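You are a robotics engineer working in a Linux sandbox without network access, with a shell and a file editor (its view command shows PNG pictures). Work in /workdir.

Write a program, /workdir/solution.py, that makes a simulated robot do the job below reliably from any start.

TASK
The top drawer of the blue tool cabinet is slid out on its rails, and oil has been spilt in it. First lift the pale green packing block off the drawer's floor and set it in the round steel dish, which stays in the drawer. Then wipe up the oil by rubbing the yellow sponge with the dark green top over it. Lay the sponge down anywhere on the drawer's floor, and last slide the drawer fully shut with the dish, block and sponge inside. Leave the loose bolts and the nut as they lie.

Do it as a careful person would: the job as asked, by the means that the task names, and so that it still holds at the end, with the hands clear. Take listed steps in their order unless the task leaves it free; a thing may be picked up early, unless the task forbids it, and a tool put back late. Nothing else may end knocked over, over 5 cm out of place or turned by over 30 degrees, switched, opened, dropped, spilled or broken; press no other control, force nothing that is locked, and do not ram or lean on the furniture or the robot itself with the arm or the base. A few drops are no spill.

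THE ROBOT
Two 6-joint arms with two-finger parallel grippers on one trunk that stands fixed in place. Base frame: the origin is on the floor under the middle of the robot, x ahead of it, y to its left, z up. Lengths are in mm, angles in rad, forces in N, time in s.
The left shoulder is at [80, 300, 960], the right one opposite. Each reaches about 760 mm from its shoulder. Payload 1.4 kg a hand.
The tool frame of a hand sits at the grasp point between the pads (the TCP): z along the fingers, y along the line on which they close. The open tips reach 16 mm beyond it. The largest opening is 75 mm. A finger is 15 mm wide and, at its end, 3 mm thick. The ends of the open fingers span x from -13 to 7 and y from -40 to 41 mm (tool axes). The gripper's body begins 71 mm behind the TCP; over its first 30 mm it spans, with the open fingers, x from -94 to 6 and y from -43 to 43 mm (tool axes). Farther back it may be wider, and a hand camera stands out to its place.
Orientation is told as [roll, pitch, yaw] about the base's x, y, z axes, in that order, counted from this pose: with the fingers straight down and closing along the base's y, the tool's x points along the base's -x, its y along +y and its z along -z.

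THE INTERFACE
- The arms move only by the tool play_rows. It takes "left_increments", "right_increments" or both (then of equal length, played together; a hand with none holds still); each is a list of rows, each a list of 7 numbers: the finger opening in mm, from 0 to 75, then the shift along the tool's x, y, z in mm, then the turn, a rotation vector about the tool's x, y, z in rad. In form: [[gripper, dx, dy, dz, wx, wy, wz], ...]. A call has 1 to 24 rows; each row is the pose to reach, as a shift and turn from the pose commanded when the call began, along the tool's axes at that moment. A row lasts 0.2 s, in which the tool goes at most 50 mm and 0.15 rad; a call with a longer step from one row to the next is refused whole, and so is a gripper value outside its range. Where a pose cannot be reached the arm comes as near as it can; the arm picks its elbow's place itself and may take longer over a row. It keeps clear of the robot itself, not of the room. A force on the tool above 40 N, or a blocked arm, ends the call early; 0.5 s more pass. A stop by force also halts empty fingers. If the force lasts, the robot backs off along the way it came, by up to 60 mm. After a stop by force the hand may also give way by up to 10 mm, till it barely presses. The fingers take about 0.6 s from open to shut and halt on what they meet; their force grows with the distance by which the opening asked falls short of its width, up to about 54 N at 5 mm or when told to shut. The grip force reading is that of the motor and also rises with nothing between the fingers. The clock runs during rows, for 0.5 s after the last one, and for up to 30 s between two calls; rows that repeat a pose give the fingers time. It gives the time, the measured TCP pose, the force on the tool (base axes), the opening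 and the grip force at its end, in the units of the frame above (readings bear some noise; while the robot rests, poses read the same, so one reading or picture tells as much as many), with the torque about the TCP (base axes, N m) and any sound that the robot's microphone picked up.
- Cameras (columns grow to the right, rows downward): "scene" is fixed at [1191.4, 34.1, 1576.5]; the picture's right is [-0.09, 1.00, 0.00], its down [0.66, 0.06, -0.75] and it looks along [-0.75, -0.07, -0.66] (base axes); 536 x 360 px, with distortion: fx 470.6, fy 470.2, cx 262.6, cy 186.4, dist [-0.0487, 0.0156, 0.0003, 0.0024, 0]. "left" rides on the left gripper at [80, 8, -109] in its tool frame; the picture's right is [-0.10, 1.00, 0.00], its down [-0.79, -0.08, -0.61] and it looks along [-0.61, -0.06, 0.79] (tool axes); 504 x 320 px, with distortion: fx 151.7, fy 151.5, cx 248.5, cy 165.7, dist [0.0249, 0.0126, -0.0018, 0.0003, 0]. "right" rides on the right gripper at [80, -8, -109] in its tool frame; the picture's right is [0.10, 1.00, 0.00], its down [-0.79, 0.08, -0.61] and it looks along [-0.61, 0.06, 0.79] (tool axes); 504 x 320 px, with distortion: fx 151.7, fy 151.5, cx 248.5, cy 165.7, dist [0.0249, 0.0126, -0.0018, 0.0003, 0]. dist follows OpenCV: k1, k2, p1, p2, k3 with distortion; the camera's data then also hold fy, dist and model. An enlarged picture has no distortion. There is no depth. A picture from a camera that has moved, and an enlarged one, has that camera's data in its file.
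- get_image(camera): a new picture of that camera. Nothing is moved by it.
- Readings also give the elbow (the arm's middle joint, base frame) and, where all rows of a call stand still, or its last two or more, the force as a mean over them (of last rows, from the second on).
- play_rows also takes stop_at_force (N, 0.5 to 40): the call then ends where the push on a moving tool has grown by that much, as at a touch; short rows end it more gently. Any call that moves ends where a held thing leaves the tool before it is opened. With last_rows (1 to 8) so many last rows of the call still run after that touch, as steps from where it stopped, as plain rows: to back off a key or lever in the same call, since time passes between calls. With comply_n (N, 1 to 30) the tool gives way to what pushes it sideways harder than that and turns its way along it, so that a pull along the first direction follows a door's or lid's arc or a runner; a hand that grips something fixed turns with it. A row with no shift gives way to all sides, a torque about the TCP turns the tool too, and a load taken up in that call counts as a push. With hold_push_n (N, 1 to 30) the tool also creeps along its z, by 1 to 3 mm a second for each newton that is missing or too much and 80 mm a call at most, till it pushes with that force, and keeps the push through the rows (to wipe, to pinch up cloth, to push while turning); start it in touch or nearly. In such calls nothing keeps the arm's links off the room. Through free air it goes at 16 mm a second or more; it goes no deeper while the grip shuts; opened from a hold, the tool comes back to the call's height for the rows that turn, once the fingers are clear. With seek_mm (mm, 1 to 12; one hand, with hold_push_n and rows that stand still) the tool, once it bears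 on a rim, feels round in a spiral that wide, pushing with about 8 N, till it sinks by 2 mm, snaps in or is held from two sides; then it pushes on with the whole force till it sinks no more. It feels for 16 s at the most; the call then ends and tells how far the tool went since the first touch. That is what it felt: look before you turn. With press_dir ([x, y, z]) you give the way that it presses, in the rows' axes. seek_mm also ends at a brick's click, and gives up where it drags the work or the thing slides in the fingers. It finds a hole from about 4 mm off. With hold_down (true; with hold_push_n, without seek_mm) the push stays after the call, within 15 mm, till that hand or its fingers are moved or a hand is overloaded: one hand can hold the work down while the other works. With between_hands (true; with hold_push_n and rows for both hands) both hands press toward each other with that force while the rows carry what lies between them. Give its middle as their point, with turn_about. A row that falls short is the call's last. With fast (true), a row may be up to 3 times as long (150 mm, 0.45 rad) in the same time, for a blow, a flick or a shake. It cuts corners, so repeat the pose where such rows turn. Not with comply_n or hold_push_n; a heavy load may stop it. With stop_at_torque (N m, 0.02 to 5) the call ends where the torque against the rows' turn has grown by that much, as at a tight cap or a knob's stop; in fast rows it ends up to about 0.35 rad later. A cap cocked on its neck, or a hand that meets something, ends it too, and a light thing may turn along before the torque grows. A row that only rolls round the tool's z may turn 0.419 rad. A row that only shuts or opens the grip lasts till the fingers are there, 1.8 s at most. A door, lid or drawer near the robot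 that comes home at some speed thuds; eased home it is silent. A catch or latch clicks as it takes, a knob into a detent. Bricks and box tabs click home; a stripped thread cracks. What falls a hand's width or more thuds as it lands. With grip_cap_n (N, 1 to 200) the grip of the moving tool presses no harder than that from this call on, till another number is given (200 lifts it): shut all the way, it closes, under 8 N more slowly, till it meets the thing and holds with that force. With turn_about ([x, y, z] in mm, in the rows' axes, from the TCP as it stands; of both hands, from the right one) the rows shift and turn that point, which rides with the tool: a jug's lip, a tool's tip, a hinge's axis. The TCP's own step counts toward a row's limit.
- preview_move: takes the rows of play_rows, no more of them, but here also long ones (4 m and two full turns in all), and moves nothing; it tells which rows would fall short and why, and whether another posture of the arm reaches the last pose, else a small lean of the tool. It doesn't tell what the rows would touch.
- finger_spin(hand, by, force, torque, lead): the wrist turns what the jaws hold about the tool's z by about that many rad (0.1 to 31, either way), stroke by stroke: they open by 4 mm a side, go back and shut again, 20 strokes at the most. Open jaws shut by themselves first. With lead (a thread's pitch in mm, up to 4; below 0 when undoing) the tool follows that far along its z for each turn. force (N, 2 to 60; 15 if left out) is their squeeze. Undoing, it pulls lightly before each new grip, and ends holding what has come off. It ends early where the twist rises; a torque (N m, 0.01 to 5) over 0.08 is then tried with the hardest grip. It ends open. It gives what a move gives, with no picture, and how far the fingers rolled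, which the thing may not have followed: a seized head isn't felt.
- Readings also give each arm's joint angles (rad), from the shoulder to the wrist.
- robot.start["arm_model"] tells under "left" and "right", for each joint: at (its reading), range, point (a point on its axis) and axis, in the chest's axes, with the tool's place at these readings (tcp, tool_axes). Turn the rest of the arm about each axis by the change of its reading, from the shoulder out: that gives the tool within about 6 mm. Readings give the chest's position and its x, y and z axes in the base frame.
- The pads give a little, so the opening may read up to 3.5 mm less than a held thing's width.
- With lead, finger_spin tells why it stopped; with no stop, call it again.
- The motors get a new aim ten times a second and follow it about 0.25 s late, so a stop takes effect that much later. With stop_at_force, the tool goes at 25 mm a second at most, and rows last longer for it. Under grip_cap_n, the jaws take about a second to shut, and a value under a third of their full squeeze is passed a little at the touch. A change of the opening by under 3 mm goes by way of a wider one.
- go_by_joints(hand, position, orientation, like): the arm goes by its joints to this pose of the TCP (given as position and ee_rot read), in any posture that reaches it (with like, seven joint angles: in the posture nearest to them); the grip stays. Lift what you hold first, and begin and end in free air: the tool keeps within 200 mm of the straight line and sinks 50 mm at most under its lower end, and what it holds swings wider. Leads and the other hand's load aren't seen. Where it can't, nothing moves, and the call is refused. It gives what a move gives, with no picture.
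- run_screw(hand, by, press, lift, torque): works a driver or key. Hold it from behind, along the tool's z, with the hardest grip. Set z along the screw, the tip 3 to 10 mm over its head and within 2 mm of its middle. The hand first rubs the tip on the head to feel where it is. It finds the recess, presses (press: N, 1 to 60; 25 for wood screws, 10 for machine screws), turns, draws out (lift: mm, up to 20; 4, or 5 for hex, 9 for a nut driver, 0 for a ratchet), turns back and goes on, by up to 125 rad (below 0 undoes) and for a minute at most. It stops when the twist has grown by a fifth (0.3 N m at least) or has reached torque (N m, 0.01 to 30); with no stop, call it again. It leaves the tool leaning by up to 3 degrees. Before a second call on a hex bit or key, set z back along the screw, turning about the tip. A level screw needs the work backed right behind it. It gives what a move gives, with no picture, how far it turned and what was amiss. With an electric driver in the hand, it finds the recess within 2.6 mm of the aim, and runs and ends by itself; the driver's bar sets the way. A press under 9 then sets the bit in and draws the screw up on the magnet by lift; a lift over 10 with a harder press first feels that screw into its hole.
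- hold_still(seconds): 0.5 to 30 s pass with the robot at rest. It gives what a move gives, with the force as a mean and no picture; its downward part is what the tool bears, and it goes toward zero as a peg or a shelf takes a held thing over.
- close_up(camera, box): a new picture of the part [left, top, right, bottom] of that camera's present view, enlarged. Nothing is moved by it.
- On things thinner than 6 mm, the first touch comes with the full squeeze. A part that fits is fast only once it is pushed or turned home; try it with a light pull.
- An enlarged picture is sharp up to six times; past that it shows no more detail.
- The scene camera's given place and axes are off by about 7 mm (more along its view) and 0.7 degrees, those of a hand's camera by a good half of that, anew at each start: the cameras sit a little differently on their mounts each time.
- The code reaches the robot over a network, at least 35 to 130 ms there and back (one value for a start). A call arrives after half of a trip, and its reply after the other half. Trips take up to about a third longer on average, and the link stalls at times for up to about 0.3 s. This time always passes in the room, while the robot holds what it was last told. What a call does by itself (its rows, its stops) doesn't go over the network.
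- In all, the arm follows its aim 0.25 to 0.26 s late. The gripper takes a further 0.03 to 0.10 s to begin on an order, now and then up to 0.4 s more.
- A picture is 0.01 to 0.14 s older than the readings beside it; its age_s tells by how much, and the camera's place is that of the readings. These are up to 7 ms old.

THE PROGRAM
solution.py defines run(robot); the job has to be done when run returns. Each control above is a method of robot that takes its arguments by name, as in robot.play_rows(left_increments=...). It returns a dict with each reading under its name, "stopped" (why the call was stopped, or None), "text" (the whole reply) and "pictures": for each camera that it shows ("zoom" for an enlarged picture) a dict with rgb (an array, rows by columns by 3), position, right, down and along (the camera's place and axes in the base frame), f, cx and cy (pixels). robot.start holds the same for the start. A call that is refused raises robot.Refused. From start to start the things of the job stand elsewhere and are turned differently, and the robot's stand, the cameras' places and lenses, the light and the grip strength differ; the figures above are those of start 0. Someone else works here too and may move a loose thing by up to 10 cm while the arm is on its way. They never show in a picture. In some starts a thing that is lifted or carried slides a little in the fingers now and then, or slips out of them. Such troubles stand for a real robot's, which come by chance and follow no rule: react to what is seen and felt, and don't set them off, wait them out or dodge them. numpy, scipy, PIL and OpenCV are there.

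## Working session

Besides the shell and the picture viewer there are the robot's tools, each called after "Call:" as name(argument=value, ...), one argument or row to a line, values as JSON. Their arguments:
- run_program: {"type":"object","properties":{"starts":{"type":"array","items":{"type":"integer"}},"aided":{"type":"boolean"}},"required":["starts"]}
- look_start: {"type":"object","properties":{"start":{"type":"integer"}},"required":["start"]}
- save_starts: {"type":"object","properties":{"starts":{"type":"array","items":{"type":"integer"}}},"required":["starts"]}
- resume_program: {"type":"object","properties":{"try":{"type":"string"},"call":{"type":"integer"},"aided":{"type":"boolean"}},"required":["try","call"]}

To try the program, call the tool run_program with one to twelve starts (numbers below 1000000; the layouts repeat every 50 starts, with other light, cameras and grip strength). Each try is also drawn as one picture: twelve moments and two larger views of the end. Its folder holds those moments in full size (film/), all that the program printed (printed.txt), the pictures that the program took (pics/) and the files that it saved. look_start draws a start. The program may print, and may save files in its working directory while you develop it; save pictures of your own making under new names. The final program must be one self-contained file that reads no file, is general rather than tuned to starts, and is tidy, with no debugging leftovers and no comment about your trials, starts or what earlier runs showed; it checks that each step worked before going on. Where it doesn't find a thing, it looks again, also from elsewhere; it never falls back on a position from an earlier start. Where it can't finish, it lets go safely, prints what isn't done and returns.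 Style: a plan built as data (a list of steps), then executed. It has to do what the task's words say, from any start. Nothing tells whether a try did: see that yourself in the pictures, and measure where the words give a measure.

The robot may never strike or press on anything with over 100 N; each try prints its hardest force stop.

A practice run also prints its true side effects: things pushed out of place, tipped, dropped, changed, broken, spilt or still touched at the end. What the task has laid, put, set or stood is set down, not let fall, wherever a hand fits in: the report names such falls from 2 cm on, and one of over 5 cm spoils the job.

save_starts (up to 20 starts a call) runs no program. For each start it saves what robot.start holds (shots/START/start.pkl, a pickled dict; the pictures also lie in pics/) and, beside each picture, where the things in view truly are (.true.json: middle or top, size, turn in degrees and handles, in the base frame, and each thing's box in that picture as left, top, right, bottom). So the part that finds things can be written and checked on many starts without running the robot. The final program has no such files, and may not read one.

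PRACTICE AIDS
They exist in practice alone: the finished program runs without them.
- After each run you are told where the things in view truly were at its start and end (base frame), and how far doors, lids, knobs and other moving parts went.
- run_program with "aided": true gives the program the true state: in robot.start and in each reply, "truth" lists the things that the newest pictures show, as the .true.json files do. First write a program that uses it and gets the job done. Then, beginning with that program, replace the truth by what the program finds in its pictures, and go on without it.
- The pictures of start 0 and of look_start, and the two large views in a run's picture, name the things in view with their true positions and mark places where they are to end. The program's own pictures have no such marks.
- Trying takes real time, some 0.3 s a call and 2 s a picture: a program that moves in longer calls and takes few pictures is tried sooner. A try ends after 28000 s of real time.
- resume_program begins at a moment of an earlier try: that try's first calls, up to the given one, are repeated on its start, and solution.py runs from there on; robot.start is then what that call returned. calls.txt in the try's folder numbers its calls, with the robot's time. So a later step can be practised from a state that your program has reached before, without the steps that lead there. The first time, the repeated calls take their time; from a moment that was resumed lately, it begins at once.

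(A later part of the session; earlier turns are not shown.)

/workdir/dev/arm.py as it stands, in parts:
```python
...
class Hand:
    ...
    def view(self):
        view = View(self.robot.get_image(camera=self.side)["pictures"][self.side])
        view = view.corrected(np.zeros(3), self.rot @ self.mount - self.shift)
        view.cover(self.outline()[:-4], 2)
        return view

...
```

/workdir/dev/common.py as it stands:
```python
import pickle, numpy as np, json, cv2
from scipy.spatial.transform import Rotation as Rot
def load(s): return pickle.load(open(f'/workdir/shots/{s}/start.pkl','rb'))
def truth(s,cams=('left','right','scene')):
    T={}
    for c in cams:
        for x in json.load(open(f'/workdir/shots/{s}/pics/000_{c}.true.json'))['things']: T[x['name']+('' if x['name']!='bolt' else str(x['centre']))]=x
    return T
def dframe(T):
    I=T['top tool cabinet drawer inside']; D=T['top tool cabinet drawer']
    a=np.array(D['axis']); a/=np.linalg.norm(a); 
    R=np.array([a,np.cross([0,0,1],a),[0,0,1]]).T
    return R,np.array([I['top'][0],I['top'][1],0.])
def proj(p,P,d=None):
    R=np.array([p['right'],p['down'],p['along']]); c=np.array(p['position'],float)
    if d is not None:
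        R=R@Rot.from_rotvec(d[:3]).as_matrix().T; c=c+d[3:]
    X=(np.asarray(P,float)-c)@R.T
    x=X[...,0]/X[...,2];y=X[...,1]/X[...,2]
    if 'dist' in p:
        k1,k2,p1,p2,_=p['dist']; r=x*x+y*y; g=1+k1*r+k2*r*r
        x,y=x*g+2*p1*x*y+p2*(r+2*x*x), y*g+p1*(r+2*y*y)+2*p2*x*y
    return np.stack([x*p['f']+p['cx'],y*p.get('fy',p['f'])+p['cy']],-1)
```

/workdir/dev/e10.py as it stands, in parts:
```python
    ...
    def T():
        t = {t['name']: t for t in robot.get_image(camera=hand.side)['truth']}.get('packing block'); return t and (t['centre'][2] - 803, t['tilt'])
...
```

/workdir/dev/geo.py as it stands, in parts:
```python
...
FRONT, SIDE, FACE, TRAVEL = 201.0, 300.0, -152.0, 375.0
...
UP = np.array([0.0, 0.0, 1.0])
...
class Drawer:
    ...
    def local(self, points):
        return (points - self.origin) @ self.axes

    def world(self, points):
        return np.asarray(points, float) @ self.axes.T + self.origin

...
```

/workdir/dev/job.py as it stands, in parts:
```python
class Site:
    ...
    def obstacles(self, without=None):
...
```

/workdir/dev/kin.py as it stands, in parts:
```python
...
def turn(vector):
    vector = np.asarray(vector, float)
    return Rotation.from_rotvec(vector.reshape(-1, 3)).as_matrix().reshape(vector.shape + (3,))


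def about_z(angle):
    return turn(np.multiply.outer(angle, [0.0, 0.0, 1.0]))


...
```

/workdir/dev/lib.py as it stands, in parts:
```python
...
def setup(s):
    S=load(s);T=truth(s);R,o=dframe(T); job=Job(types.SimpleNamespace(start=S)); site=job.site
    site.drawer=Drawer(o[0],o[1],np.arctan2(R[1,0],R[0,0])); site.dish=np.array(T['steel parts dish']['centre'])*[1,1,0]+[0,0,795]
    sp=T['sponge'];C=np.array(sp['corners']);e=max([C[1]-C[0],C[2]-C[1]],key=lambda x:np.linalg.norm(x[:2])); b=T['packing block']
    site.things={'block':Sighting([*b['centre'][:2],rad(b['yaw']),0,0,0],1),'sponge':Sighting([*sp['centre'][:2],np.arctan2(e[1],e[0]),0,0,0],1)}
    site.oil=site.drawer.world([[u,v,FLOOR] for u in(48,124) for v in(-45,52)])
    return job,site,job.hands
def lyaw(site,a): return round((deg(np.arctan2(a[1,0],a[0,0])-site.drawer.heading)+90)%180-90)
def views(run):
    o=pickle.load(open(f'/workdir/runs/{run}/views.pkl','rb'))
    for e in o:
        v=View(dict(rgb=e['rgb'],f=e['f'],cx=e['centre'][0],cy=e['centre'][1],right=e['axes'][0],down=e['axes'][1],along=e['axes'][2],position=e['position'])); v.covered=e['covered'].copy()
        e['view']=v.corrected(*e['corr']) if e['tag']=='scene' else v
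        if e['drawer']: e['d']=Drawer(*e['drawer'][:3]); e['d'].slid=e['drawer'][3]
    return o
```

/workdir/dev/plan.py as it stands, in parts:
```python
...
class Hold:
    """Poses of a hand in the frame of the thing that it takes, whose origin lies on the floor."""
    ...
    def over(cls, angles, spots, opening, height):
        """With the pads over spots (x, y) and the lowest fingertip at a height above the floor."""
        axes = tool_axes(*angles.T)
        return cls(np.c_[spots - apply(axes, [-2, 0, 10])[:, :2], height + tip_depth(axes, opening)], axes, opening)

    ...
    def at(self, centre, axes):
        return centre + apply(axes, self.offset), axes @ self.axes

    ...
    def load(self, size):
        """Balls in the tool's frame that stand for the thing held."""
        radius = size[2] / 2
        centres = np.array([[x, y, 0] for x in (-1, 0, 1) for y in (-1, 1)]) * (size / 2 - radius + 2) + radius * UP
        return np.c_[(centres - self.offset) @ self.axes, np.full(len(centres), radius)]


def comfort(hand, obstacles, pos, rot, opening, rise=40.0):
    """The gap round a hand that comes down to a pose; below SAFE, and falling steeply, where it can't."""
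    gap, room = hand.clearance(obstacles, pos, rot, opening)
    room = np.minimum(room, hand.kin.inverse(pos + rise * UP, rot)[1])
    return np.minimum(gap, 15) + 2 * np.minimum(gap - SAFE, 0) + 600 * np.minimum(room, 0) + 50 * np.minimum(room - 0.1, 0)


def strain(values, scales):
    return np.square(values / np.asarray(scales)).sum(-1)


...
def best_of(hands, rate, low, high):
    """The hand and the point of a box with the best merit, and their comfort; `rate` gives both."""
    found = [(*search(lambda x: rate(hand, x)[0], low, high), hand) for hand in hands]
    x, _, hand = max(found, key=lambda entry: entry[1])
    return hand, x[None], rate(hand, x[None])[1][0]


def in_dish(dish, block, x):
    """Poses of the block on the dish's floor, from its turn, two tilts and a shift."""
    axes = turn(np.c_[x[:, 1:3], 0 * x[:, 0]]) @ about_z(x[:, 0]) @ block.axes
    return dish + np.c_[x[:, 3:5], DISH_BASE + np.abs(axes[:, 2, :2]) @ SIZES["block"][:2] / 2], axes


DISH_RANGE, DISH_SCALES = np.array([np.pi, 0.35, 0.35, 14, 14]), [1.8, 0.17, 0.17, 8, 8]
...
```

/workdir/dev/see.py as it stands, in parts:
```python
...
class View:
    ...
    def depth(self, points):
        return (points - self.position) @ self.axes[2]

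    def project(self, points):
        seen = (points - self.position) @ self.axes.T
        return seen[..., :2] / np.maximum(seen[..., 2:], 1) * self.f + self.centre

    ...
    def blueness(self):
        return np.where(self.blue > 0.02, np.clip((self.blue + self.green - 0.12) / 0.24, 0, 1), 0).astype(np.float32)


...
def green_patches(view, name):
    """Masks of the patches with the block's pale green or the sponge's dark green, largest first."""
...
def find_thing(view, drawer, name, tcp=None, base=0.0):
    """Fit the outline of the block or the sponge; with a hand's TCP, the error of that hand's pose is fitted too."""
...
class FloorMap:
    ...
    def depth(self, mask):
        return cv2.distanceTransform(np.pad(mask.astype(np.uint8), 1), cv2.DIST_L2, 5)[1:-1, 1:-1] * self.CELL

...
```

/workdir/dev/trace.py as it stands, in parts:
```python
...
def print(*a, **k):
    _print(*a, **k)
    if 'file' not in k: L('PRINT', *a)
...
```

View /workdir/dev/v.png

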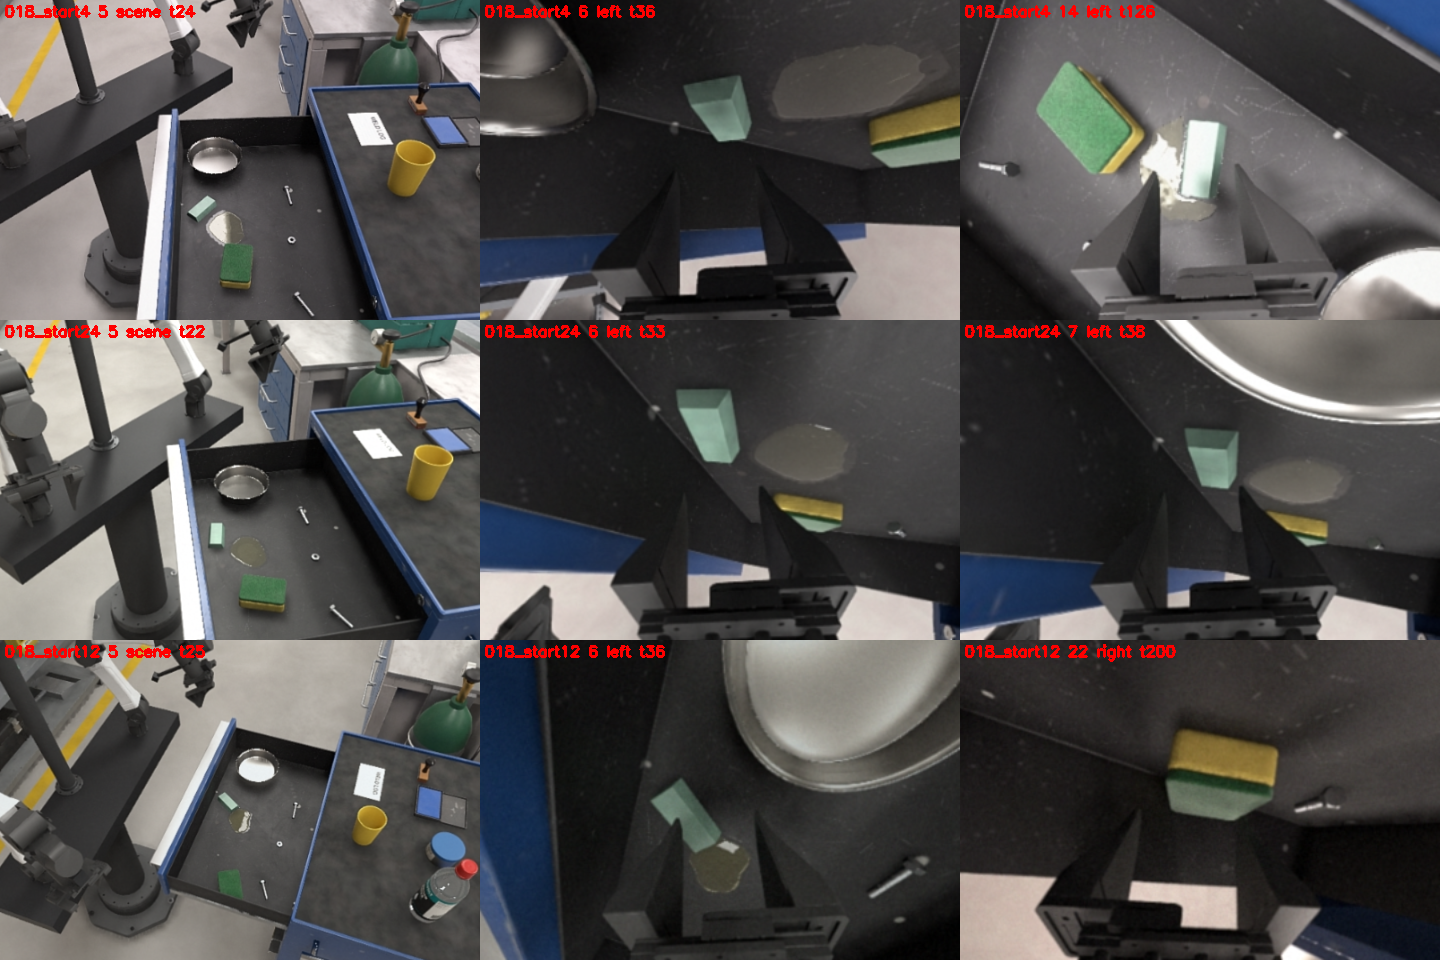

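```bash
cd /workdir; ls runs/018_start4; grep "plan_block_hold\|grip_cap_n': 30" runs/01[78]_*/log.txt | cut -c1-150; cat > dev/f7.py <<'E'
from lib import *
for s in range(int(sys.argv[1]),50,2):
    job,site,H=setup(s); b=site.things['block']; ob=site.obstacles('block'); out=f"{s:2d} {site.drawer.local(b.centre)[:2].round().astype(int)} {lyaw(site,b.axes):3d}"
    for fam,op,rel,al in((0,54.,48.,20),(1,75.,75.,5)):
        def holds(x): return Hold.over(np.c_[np.where(x[:,0]>0,np.pi,0)+fam*np.pi/2+x[:,1],x[:,2:4]],x[:,4:5]*([1,0] if fam==0 else [0,1]),op,1)
        def both(h,x):
            hd=holds(x); e=comfort(h,ob,*hd.at(b.centre,b.axes),op); p=comfort(h,ob,*hd.at(*in_dish(site.dish,b,x[:,5:])),rel,45)
            return np.minimum(e,p)+.2*(e+p)-strain(x[:,1:],[.1,.7,.025,al*.7,*DISH_SCALES]),e,p
        span=np.array([1,.17,1.05,.035,al,*DISH_RANGE])
        h,x,e=best_of(H,both,-span,span); p=both(h,x)[2][0]; out+=f" | {h.side[0]} e{e:4.0f} p{p:4.0f} sk{deg(x[0,1]):3.0f} t{deg(x[0,2]):4.0f} a{x[0,4]:4.0f}"
    print(out,flush=True)
E
cd dev; export OMP_NUM_THREADS=1 OPENBLAS_NUM_THREADS=1; (python f7.py 0 > a.txt & python f7.py 1 > b.txt; wait); sort -n a.txt b.txt
```

```text
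calls.txt
film
film.png
log.txt
moves.pkl
pics
printed.txt
solution.py
views.pkl
runs/017_start15/log.txt:[21] plan_block_hold 1.5s left [-6, 1, 22] tilt 13 roll -7 skew 1 56.0 ease 15.0
runs/017_start15/log.txt:[45]    play l 6  {'grip_cap_n': 30} [132, -58, 21] err [-1, 1, 0] w 36.2 F [-8, 6, 1] 
runs/017_start15/log.txt:[59] plan_block_hold 1.1s right [-7, 0, 19] tilt 4 roll 2 skew 1 56.0 ease 15.0
runs/017_start15/log.txt:[72] plan_block_hold 1.3s left [3, 2, 23] tilt 12 roll -12 skew 5 56.0 ease 14.9
runs/017_start15/log.txt:[92]    play l 6  {'grip_cap_n': 30} [143, -118, 22] err [-1, 0, 0] w 35.4 F [-1, 1, 5] 
runs/018_start12/log.txt:[25] plan_block_hold 1.4s left [17, 2, 21] tilt 8 roll -7 skew 26 56.0 ease 15.0
runs/018_start12/log.txt:[51] plan_block_hold 0.9s left [20, 3, 21] tilt 12 roll -5 skew 30 56.0 ease 14.8
runs/018_start12/log.txt:[81]    play l 6  {'grip_cap_n': 30} [150, 38, 22] err [0, 1, 2] w 33.7 F [7, -4, 4] 
runs/018_start12/log.txt:[98] plan_block_hold 1.5s left [10, 0, 19] tilt 8 roll -2 skew 1 56.0 ease 15.0
runs/018_start12/log.txt:[118]    play l 6  {'grip_cap_n': 30} [120, 36, 18] err [-2, 1, 0] w 37.3 F [-3, 1, 2] 
runs/018_start12/log.txt:[136] plan_block_hold 1.2s left [2, 0, 18] tilt 4 roll 1 skew 1 56.0 ease 15.0
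runs/018_start12/log.txt:[153]    play l 6  {'grip_cap_n': 30} [82, -32, 16] err [-3, 0, 0] w 38.3 F [-2, 0, 3] 
runs/018_start17/log.txt:[24] plan_block_hold 1.5s left [-4, -2, 24] tilt 15 roll -15 skew 5 56.0 ease 15.0
runs/018_start17/log.txt:[49]    play l 6  {'grip_cap_n': 30} [143, -42, 23] err [0, 2, 0] w 34.7 F [2, -2, 6] 
runs/018_start17/log.txt:[75] plan_block_hold 1.5s left [22, -1, 23] tilt 16 roll 8 skew 4 56.0 ease 15.0
runs/018_start17/log.txt:[96]    play l 6  {'grip_cap_n': 30} [118, -93, 21] err [-1, 2, -1] w 38.7 F [3, 0, 4] 
runs/018_start24/log.txt:[22] plan_block_hold 1.4s left [23, -3, 25] tilt 41 roll -15 skew 6 56.0 ease 15.0
runs/018_start24/log.txt:[48]    play l 6  {'grip_cap_n': 30} [149, -75, 26] err [0, 8, 2] w 33.1 F [2, 0, 5] 
runs/018_start24/log.txt:[66] plan_block_hold 1.3s right [6, -1, 21] tilt 8 roll 7 skew 2 56.0 ease 15.0
runs/018_start24/log.txt:[88]    play r 6  {'grip_cap_n': 30} [130, -69, 19] err [-2, 1, -1] w 37.1 F [-2, -2, 4] 
runs/018_start4/log.txt:[24] plan_block_hold 1.4s left [12, -2, 19] tilt 45 roll -3 skew 12 56.0 ease 15.0
runs/018_start4/log.txt:[46]    play l 6  {'grip_cap_n': 30} [136, -70, 18] err [0, 1, 0] w 37.5 F [0, 0, 2] 
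runs/018_start4/log.txt:[60] plan_block_hold 1.3s left [17, -1, 17] tilt 44 roll 0 skew 4 56.0 ease 15.0
runs/018_start4/log.txt:[84]    play l 6  {'grip_cap_n': 30} [133, -67, 16] err [1, 2, 0] w 38.4 F [0, 1, 5] 
runs/018_start4/log.txt:[99] plan_block_hold 1.2s left [22, 0, 18] tilt 40 roll 0 skew 2 56.0 ease 15.0
runs/018_start4/log.txt:[116] plan_block_hold 1.3s left [15, 3, 26] tilt 31 roll -12 skew 12 56.0 ease 15.0
runs/018_start4/log.txt:[134] plan_block_hold 1.0s left [-7, 3, 26] tilt 31 roll -14 skew 10 56.0 ease 15.0
runs/018_start4/log.txt:[153] plan_block_hold 0.9s left [13, 3, 27] tilt 30 roll -14 skew 10 56.0 ease 15.0
 0 [148 -67]  41 | l e   6 p  15 sk -5 t -33 a  20 | r e -10 p  13 sk-10 t  13 a  -2
 1 [125 -63]  64 | l e  15 p  15 sk -1 t -33 a   9 | l e -15 p  14 sk 10 t  13 a   1
 2 [140 -69] -90 | l e   8 p  15 sk  8 t -47 a   2 | l e -56 p  10 sk  5 t -33 a  -0
 3 [124 -74] -40 | r e   2 p  11 sk-10 t  -1 a  20 | l e  15 p  15 sk  7 t -44 a   1
 4 [147 -61]  47 | l e   9 p   9 sk-10 t -46 a  14 | r e -56 p  12 sk  6 t -28 a  -2
 5 [139 -70] -90 | r e   7 p  14 sk  6 t  13 a  -5 | l e  11 p  15 sk  8 t -36 a   1
 6 [126 -74]  41 | l e  15 p  15 sk  3 t -30 a  12 | r e   8 p   9 sk-10 t   7 a  -1
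 7 [140 -69] -90 | l e   8 p  15 sk -8 t -47 a  -3 | l e  15 p  15 sk  3 t -35 a   0
 8 [156 -62] -44 | l e -46 p  15 sk 10 t   7 a  20 | l e   4 p   6 sk-10 t -49 a  -4
 9 [144 -49] -58 | l e  -5 p  15 sk-10 t  -8 a -20 | l e  15 p  15 sk -6 t -45 a  -2
10 [147 -80]   3 | l e -29 p  15 sk  9 t  17 a  20 | l e -31 p  15 sk 10 t  15 a  -1
11 [140 -69] -90 | l e   5 p  15 sk -5 t -32 a   3 | l e   2 p  15 sk 10 t -38 a  -0
12 [145 -51] -32 | l e -36 p  15 sk-10 t   5 a -20 | l e   9 p  15 sk -3 t  15 a  -4
13 [147 -75] -16 | l e  11 p  15 sk 10 t  26 a  -2 | l e -11 p  10 sk-10 t -51 a  -2
14 [148 -53] -77 | r e   4 p  15 sk  6 t   3 a  19 | l e  14 p  15 sk  5 t -45 a   2
15 [132 -55] -80 | r e  15 p  15 sk  2 t   1 a  -7 | l e  12 p  12 sk  6 t -38 a  -1
16 [139 -70] -90 | l e   9 p  15 sk -8 t -47 a  -1 | l e  11 p  14 sk  7 t -36 a   1
17 [148 -53] -77 | l e  -7 p  15 sk-10 t -14 a -20 | l e  15 p  15 sk -2 t  26 a  -2
18 [152 -78]  -1 | l e  15 p  15 sk  2 t -38 a  -6 | l e -39 p  10 sk-10 t -54 a  -1
19 [122 -78]  21 | l e  15 p  15 sk  0 t -28 a   4 | l e  15 p  15 sk  2 t  -4 a  -1
20 [147 -61]   9 | l e  15 p  15 sk  2 t -41 a   1 | l e -43 p  15 sk 10 t  -2 a  -1
21 [157 -64]  60 | r e   6 p  15 sk -1 t  17 a   4 | r e -46 p  10 sk -8 t  11 a   3
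22 [151 -69]  83 | r e  -0 p  15 sk -9 t  18 a  14 | l e   7 p  14 sk 10 t -40 a   1
23 [139 -70] -90 | r e   6 p  15 sk  6 t  14 a  -3 | l e  11 p  15 sk  7 t -36 a   1
24 [156 -59]  80 | r e  -1 p   9 sk -9 t  20 a  20 | r e -44 p  12 sk -1 t   7 a   4
25 [158 -63]  84 | l e -17 p   7 sk -9 t -51 a  20 | l e  -2 p  15 sk 10 t -44 a   0
26 [157 -71]  36 | l e -57 p  11 sk  1 t -27 a  13 | r e -22 p -22 sk  3 t -52 a  -0
27 [148 -74] -29 | l e -56 p  11 sk  6 t -34 a   5 | l e -46 p -21 sk  5 t   1 a   1
28 [156 -58]  88 | l e -17 p   6 sk-10 t  40 a  18 | l e -39 p  10 sk  7 t  13 a  -3
29 [153 -62]  73 | l e   5 p  15 sk -5 t  14 a  15 | l e -45 p  15 sk  5 t   6 a   5
30 [151 -71]  55 | l e  11 p  12 sk  2 t -46 a -20 | l e -37 p  15 sk 10 t  14 a  -3
31 [141 -87]  11 | l e  15 p  15 sk -1 t -31 a  12 | l e -14 p  15 sk 10 t   4 a  -3
32 [156 -64]  29 | l e  13 p  15 sk-10 t -38 a  20 | l e -54 p  15 sk -4 t   1 a  -5
33 [139 -70] -90 | l e   9 p  15 sk -8 t -47 a   0 | l e  10 p  14 sk  7 t -36 a   2
34 [136 -54] -46 | r e   7 p   6 sk -0 t -38 a  -1 | l e -58 p   9 sk -8 t -33 a   1
35 [146 -52]  24 | l e -58 p -31 sk  1 t -35 a  -3 | r e  -6 p  -5 sk  3 t -50 a   2
36 [123 -64] -18 | l e -20 p  15 sk  9 t  -9 a -20 | l e  14 p  15 sk  9 t -39 a  -2
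37 [140 -69] -90 | l e   9 p  15 sk -9 t -46 a   5 | l e  10 p  15 sk  0 t -30 a   2
38 [135 -67] -42 | r e  -3 p  14 sk-10 t   2 a -20 | r e  10 p  13 sk  6 t  12 a  -3
39 [135 -64] -30 | r e -44 p  11 sk-10 t  -0 a  20 | r e  12 p  12 sk  0 t  12 a   2
40 [122 -70]   2 | l e  10 p  15 sk  5 t -28 a   2 | l e  11 p  15 sk -2 t -15 a   1
41 [149 -66] -19 | r e -38 p  15 sk  2 t  10 a  20 | r e  -0 p  15 sk-10 t  16 a  -5
42 [127 -68]  -3 | l e  15 p  15 sk  3 t -22 a   8 | l e  11 p  14 sk -5 t -46 a   1
43 [157 -75]  19 | l e  15 p  15 sk -6 t -38 a  18 | l e -57 p  15 sk  7 t   3 a  -2
44 [138 -56]  20 | l e  15 p  15 sk  0 t -38 a  -3 | l e  -8 p  12 sk  4 t  -3 a   4
45 [129 -77]  15 | l e  15 p  15 sk -1 t -30 a  -6 | l e   7 p  15 sk  6 t  -4 a   0
46 [148 -60]  80 | l e   5 p  15 sk -1 t -48 a  19 | r e -53 p  13 sk  4 t   4 a   5
47 [157 -62] -82 | r e -35 p  12 sk  3 t   5 a  20 | l e   9 p  15 sk -1 t -42 a   0
48 [152 -59]  33 | l e  13 p  15 sk -9 t -45 a  -3 | l e -45 p  14 sk -9 t  -1 a   5
49 [152 -81]  30 | l e  12 p  15 sk -5 t -40 a  13 | r e -10 p   8 sk  3 t  12 a  -5
```

```bash
cd /workdir/runs; grep -A3 -B4 "grip_cap_n': 30" 018_start4/log.txt | cut -c1-260; sed -n 1,12p 018_start4/calls.txt | cut -c1-200; python - <<'E'
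import pickle
m=pickle.load(open('018_start4/moves.pkl','rb'))
for i,e in enumerate(m):
    if e['err']: print(i,e['text'][:900]); print()
E
```

```text
[39]  register left [0.4, -1.2, -1.4] [2.8, 1.5, 0.5]
[41]    play l 5   [137, -75, 19] err [1, -2, -6] w 55.8 F [6, -2, 1] 
[43]    play l 7 push  [137, -71, 16] err [0, 4, -3] w 55.8 F [4, -2, 3] 
[43]  register left [-0.0, -0.0, -1.8] [2.8, 1.5, -1.3]
[46]    play l 6  {'grip_cap_n': 30} [136, -70, 18] err [0, 1, 0] w 37.5 F [0, 0, 2] 
[48]    play l 7   [137, -75, 37] err [1, -5, -25] w 10.2 F [14, -6, -1] the left arm stopped: stopped in row 7 (left hand): the held thing left the tool; the commanded pose is now the measured one
[48] PRINT Trying to set the packing block in the dish: the left arm stopped: stopped in row 7 (left hand): the held thing left the tool; the commanded pose is now the measured one
[50]    play l 7 push  [137, -68, 32] err [-1, 7, -5] w 0.0 F [8, -2, 2] 
--
[77]    play l 5   [133, -73, 26] err [0, 0, 2] w 56.1 F [-4, 2, 1] 
[79]    play l 7 push  [133, -71, 15] err [0, 2, -11] w 55.8 F [-3, 1, 4] 
[81]    play l 7 push  [133, -69, 14] err [0, 2, 0] w 55.8 F [3, -1, 5] 
[81]  register left [-0.0, -0.0, -2.0] [1.8, 2.4, -1.8]
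[84]    play l 6  {'grip_cap_n': 30} [133, -67, 16] err [1, 2, 0] w 38.4 F [0, 1, 5] 
[87]    play l 7   [132, -75, 35] err [-1, -8, -25] w 9.3 F [-12, 6, 0] the left arm stopped: stopped in row 7 (left hand): the held thing left the tool; the commanded pose is now the measured one
[87] PRINT Trying to set the packing block in the dish: the left arm stopped: stopped in row 7 (left hand): the held thing left the tool; the commanded pose is now the measured one
[89]    play l 7 push  [135, -67, 32] err [2, 8, -3] w 0.0 F [7, -3, 4] 
1 0.1 s get_image
2 3.0 s play_rows
3 3.8 s play_rows
4 6.2 s play_rows
5 9.2 s play_rows
6 9.3 s get_image
7 12.6 s play_rows
8 14.8 s play_rows
9 15.6 s play_rows
10 18.0 s play_rows
11 21.0 s play_rows
12 21.1 s get_image
18 t: 47.6
left_position: [499.1, -52.4, 830.9]
left_ee_rot: [-0.101, -0.77, -1.672]
left_force: [14.0, -5.5, -1.1]
left_moment: [-0.04, 0.09, -0.08]
left_width: 10.2
left_finger_force: 0.0
left_joint angles: [0.529, 1.197, 0.0, 0.634, 1.045, 0.833, -1.082]
left_elbow: [290.0, 166.1, 1056.1]
right_position: [273.8, -366.9, 1027.9]
right_ee_rot: [0.01, -0.505, -0.305]
right_force: [0.8, -0.1, 0.5]
right_moment: [0.04, 0.01, -0.01]
right_width: 75.0
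right_finger_force: 0.1
right_joint angles: [-0.312, -0.463, 0.0, 2.019, 1.08, 1.557, -0.005]
right_elbow: [-33.2, -269.8, 1195.9]
left joints allow a turn about the tool's z of: [0.873, -0.175]
chest position: [0.0, -0.1, 959.8]
chest axes: [[1.0, 0.0, 0.0], [0.0, 1.0, 0.0], [0.0, 0.0, 1.0]]
stopped in row 7 (left hand): the held thing left the tool; the commanded pose is now the measured one

34 t: 86.8
left_position: [501.3, -47.7, 828.5]
left_ee_rot: [-0.026, -0.769, -1.813]
left_force: [-11.9, 6.2, 0.4]
left_moment: [-0.05, -0.11, -0.04]
left_width: 9.3
left_finger_force: 0.0
left_joint angles: [0.52, 1.22, 0.0, 0.593, 1.101, 0.827, -1.215]
left_elbow: [292.0, 167.1, 1051.0]
right_position: [273.8, -366.8, 1027.9]
right_ee_rot: [0.01, -0.505, -0.305]
right_force: [-0.6, 0.2, 0.4]
right_moment: [0.01, -0.01, -0.01]
right_width: 75.0
right_finger_force: 0.0
right_joint angles: [-0.311, -0.463, 0.0, 2.019, 1.08, 1.559, -0.005]
right_elbow: [-33.2, -269.8, 1195.9]
left joints allow a turn about the tool's z of: [0.698, -0.175]
chest position: [0.0, -0.1, 959.8]
chest axes: [[1.0, 0.0, 0.0], [0.0, 1.0, 0.0], [0.0, 0.0, 1.0]]
stopped in row 7 (left hand): the held thing left the tool; the commanded pose is now the measured one
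```

```bash
cd /workdir/dev; python - <<'E'
from lib import *
V=views('018_start4')
for i in (14,16,18):
    e=V[i]; v=e['view']; c,a=e['things']['block']; p=v.project(c+8*UP).astype(int); print(i,p)
    ms=list(green_patches(v,'block')); print([m.sum() for m in ms])
    x,y=p; crop=v.rgb[y-40:y+40,x-50:x+50,::-1].copy(); m=np.zeros(v.light.shape,np.uint8)
    for k in ms: m|=k
    g=np.clip(v.green[y-40:y+40,x-50:x+50]*800,0,255).astype(np.uint8)
    row=np.hstack([crop,cv2.cvtColor(g,8),cv2.cvtColor(m[y-40:y+40,x-50:x+50]*255,8)])
    out=row if i==14 else np.vstack([out,row])
V=views('018_start12'); e=V[22]; v=e['view']; c,a=e['things']['sponge']; x,y=v.project(c+25*UP).astype(int); m=np.zeros(v.light.shape,np.uint8)
for k in green_patches(v,'sponge'): m|=k
S=np.s_[y-40:y+40,x-50:x+50]
out=np.vstack([out,np.hstack([v.rgb[S][:,:,::-1],cv2.cvtColor(np.clip(v.green[S]*800,0,255).astype(np.uint8),8),cv2.cvtColor(m[S]*255,8)])])
cv2.imwrite('v.png',cv2.resize(out,None,fx=3,fy=3,interpolation=0))
E
```

```text
14 [252 145]
[np.int64(642)]
16 [253 158]
[np.int64(874)]
18 [254 141]
[np.int64(623)]
```

View /workdir/dev/v.png

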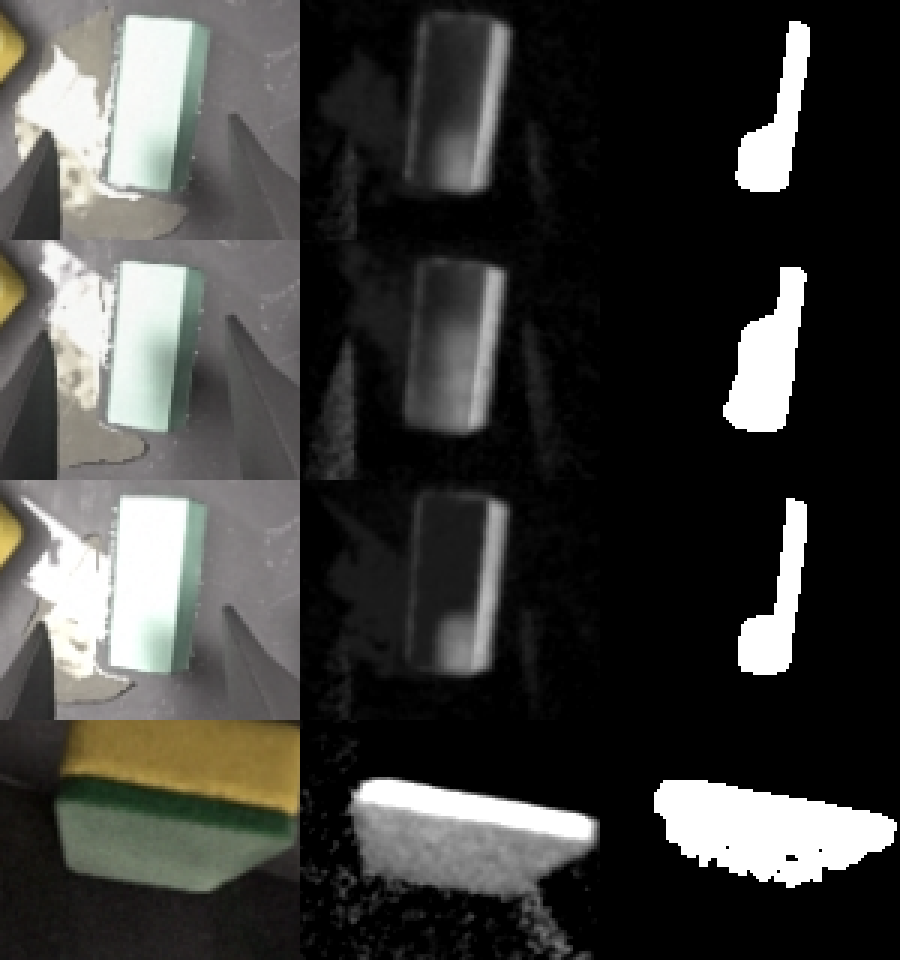

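```bash
cd /workdir/dev; cat > l1.py <<'E'
from lib import *
from scipy.optimize import minimize
BL=np.array([[[204,-315,789],[219,315,931]],[[-600,-342,933],[FACE,342,969]]],float)
DK=np.array([[[201,-304,790],[204,304,897]],[[-162,300,790],[204,304,897]],[[-162,-304,790],[204,-300,897]],[[-600,-304,780],[204,304,795]]],float)
def cast(view,d,pix):
    way=((pix-view.centre)/view.f@view.axes[:2]+view.axes[2])@d.axes+1e-9; eye=d.local(view.position)
    def t(bs):
        o=np.full(len(way),np.inf)
        for lo,hi in bs:
            a,b=(lo-eye)/way,(hi-eye)/way; n=np.minimum(a,b).max(-1); f=np.maximum(a,b).min(-1); o=np.minimum(o,np.where((n<f)&(n>0),n,np.inf))
        return o
    return (t(BL)<t(DK)).astype(np.float32)
import glob
for run in sys.argv[1:]:
  for i,e in enumerate(views(run)):
    if e['tag']=='scene' or 'block' not in e['things'] or e['width']<50 or e['width']>60 or e['d'].slid>0: continue
    v,d=e['view'],e['d']; s=find_thing(v,d,'block',e['pos'])
    if s is None: continue
    c=e['things']['block'][0]
    if np.linalg.norm(s.centre-c)>25: continue
    def cor(lean):
        w=copy.copy(v); Rm=turn(s.lean); p=Rm@(v.position-e['pos'])+e['pos']+s.rise*UP-(s.centre-c); Q=turn(lean-s.lean)
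        w.position=Q@(p-c)+c; w.axes=v.axes@Rm.T@Q.T; return w
    H,W=v.light.shape; pix=np.stack(np.meshgrid(np.arange(0,W,2),np.arange(0,H,2)),-1); B=v.blueness()[::2,::2]; free=(v.covered[::2,::2]==0)
    def mis(x):
        im=cv2.GaussianBlur(cast(cor(np.r_[x[:2]*.01,x[2]*.01]),d,pix.reshape(-1,2)).reshape(B.shape),(0,0),1.); return np.square(im-B)[free].sum()+x[2]**2*5
    r=minimize(mis,s.lean*100,method='Nelder-Mead',options=dict(initial_simplex=s.lean*100+np.vstack([np.zeros(3),np.eye(3)*3]),xatol=.1,fatol=.5))
    al=np.cross(e['rot'][:,1],UP); al/=np.linalg.norm(al); t=r.x*.01
    print(run,i,'fit',deg(s.lean[:2]).round(1),'blue',deg(t).round(1),'roll %.1f %.1f'%(deg(s.lean@al),deg(t@al)),'mis %.0f->%.0f of %.0f'%(mis(s.lean*100),r.fun,B[free].sum()),flush=True)
E
export OMP_NUM_THREADS=1 OPENBLAS_NUM_THREADS=1; (python l1.py 017_start15 018_start4 018_start12 > a.txt & python l1.py 018_start17 018_start24 > b.txt; wait); cat a.txt b.txt
```

```text
017_start15 6 fit [3.4 1.4] blue [ 4.7 -2.3  0.8] roll 1.9 5.2 mis 2100->1647 of 4809
017_start15 7 fit [ 0.7 -0.1] blue [-2.5  2.  -0.2] roll 0.7 -3.2 mis 1422->1005 of 4341
017_start15 8 fit [ 0.8 -0.5] blue [-2.3  1.7 -0.4] roll 1.0 -2.9 mis 1313->918 of 4414
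017_start15 12 fit [-0.1  3.9] blue [ 9.4 -2.5 -1.1] roll -2.1 9.4 mis 1607->610 of 3041
017_start15 13 fit [-2.5  5.3] blue [-8.8 11.2  0.7] roll -4.9 -13.3 mis 1580->905 of 6525
017_start15 14 fit [-2.7  4.7] blue [-8.   9.7  0.8] roll -4.7 -11.8 mis 1509->907 of 6931
018_start4 6 fit [0.6 1.6] blue [-4.5  3.6 -0. ] roll -1.7 -2.7 mis 367->96 of 1758
018_start4 7 fit [0.5 1.3] blue [-5.   3.2 -0.2] roll -1.3 -2.2 mis 482->204 of 1617
018_start4 9 fit [0.8 1.5] blue [-4.5  3.8 -0. ] roll -1.7 -2.6 mis 451->94 of 1787
018_start4 10 fit [1.5 2.4] blue [-3.7  2.9 -0.1] roll -2.7 -1.9 mis 544->258 of 1638
018_start12 6 fit [1.  0.2] blue [-0.4 -1.1  1.5] roll 0.3 0.8 mis 1222->1109 of 6409
018_start12 7 fit [0.5 0.6] blue [-1.5 -0.5  2.2] roll -0.3 -0.3 mis 953->801 of 7645
018_start12 10 fit [1.8 0.4] blue [ 0.  -0.5  0.9] roll 0.4 0.5 mis 1255->1145 of 7483
018_start12 11 fit [1.7 0. ] blue [0.7 5.1 0.3] roll 0.7 -4.4 mis 1667->1135 of 4940
018_start12 13 fit [2.7 3.7] blue [-2.  -1.5  0.3] roll -2.3 0.6 mis 1912->827 of 7103
018_start12 14 fit [3.3 2.2] blue [-4.5  0.6 -1. ] roll -0.6 -2.4 mis 2157->869 of 4125
018_start12 16 fit [ 2.8 -0.3] blue [-0.8 -1.7 -0.9] roll 0.8 1.6 mis 1355->479 of 4881
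018_start12 17 fit [1.4 2. ] blue [ 1.  -2.1  0. ] roll -1.8 2.2 mis 508->47 of 2260
018_start17 6 fit [ 3.  -0.4] blue [ 4.3 -2.4 -0.2] roll 2.9 4.9 mis 1233->1197 of 4357
018_start17 7 fit [0.1 2.5] blue [-7.2  7.5  0.7] roll -0.9 -9.7 mis 1289->834 of 6260
018_start17 8 fit [-1.2  2.8] blue [-8.   8.3  0.9] roll -2.2 -10.8 mis 1504->971 of 6470
018_start24 6 fit [1.4 1.6] blue [ 0.3  0.6 -1. ] roll -0.8 -0.4 mis 1343->1182 of 3144
018_start24 7 fit [1.3 1.8] blue [-3.3  0.9 -2. ] roll -1.0 -2.4 mis 1291->875 of 3366
018_start24 8 fit [1.6 1.7] blue [-4.   0.7 -1.6] roll -0.7 -2.5 mis 1208->704 of 3491
018_start24 10 fit [-2.4  0.5] blue [-3.1  1.2 -0.3] roll 1.6 2.5 mis 533->523 of 5495
018_start24 11 fit [-2.8  1.7] blue [-0.5  1.2  0.7] roll 2.9 1.3 mis 442->370 of 7385
```

```bash
cd /workdir/dev; cat > l2.py <<'E'
from lib import *
ims=[]
for a in sys.argv[1:]:
    run,i=a.split(':'); e=views(run)[int(i)]; v,d=e['view'],e['d']; s=find_thing(v,d,'block',e['pos']); c=e['things']['block'][0]
    im=cv2.resize(np.clip(v.rgb[:,:,::-1]*1.6,0,255).astype(np.uint8),None,fx=1.5,fy=1.5)
    for lean,col in ((s.lean,(0,255,255)),(s.lean*0,(255,0,255))):
        w=copy.copy(v); Rm=turn(s.lean); p=Rm@(v.position-e['pos'])+e['pos']+s.rise*UP-(s.centre-c); Q=turn(lean-s.lean); w.position=Q@(p-c)+c; w.axes=v.axes@Rm.T@Q.T
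        t=np.linspace(-1,1,60)[:,None]
        P=[np.array([u,0,z])+t*[0,300,0] for u,z in((201,795),(201,897),(204,931),(-152,933),(-152,969))]+[np.array([25,sv*300,z])+t*[176,0,0] for sv in(-1,1) for z in(795,897)]
        P=np.vstack([d.world(np.vstack(P)),about_z(t[:,0]*np.pi)[:,:,0]*74+e['dish']+42*UP])
        for q in w.project(P[w.depth(P)>20])*1.5: 
            if np.abs(q).max()<2000: cv2.circle(im,tuple(q.astype(int)),1,col,-1)
    ims.append(im)
cv2.imwrite('v.png',np.vstack([np.hstack(ims[:2]),np.hstack(ims[2:])]))
E
python l2.py 017_start15:13 018_start17:8 018_start12:13 018_start24:11
```

```text
(no output)
```

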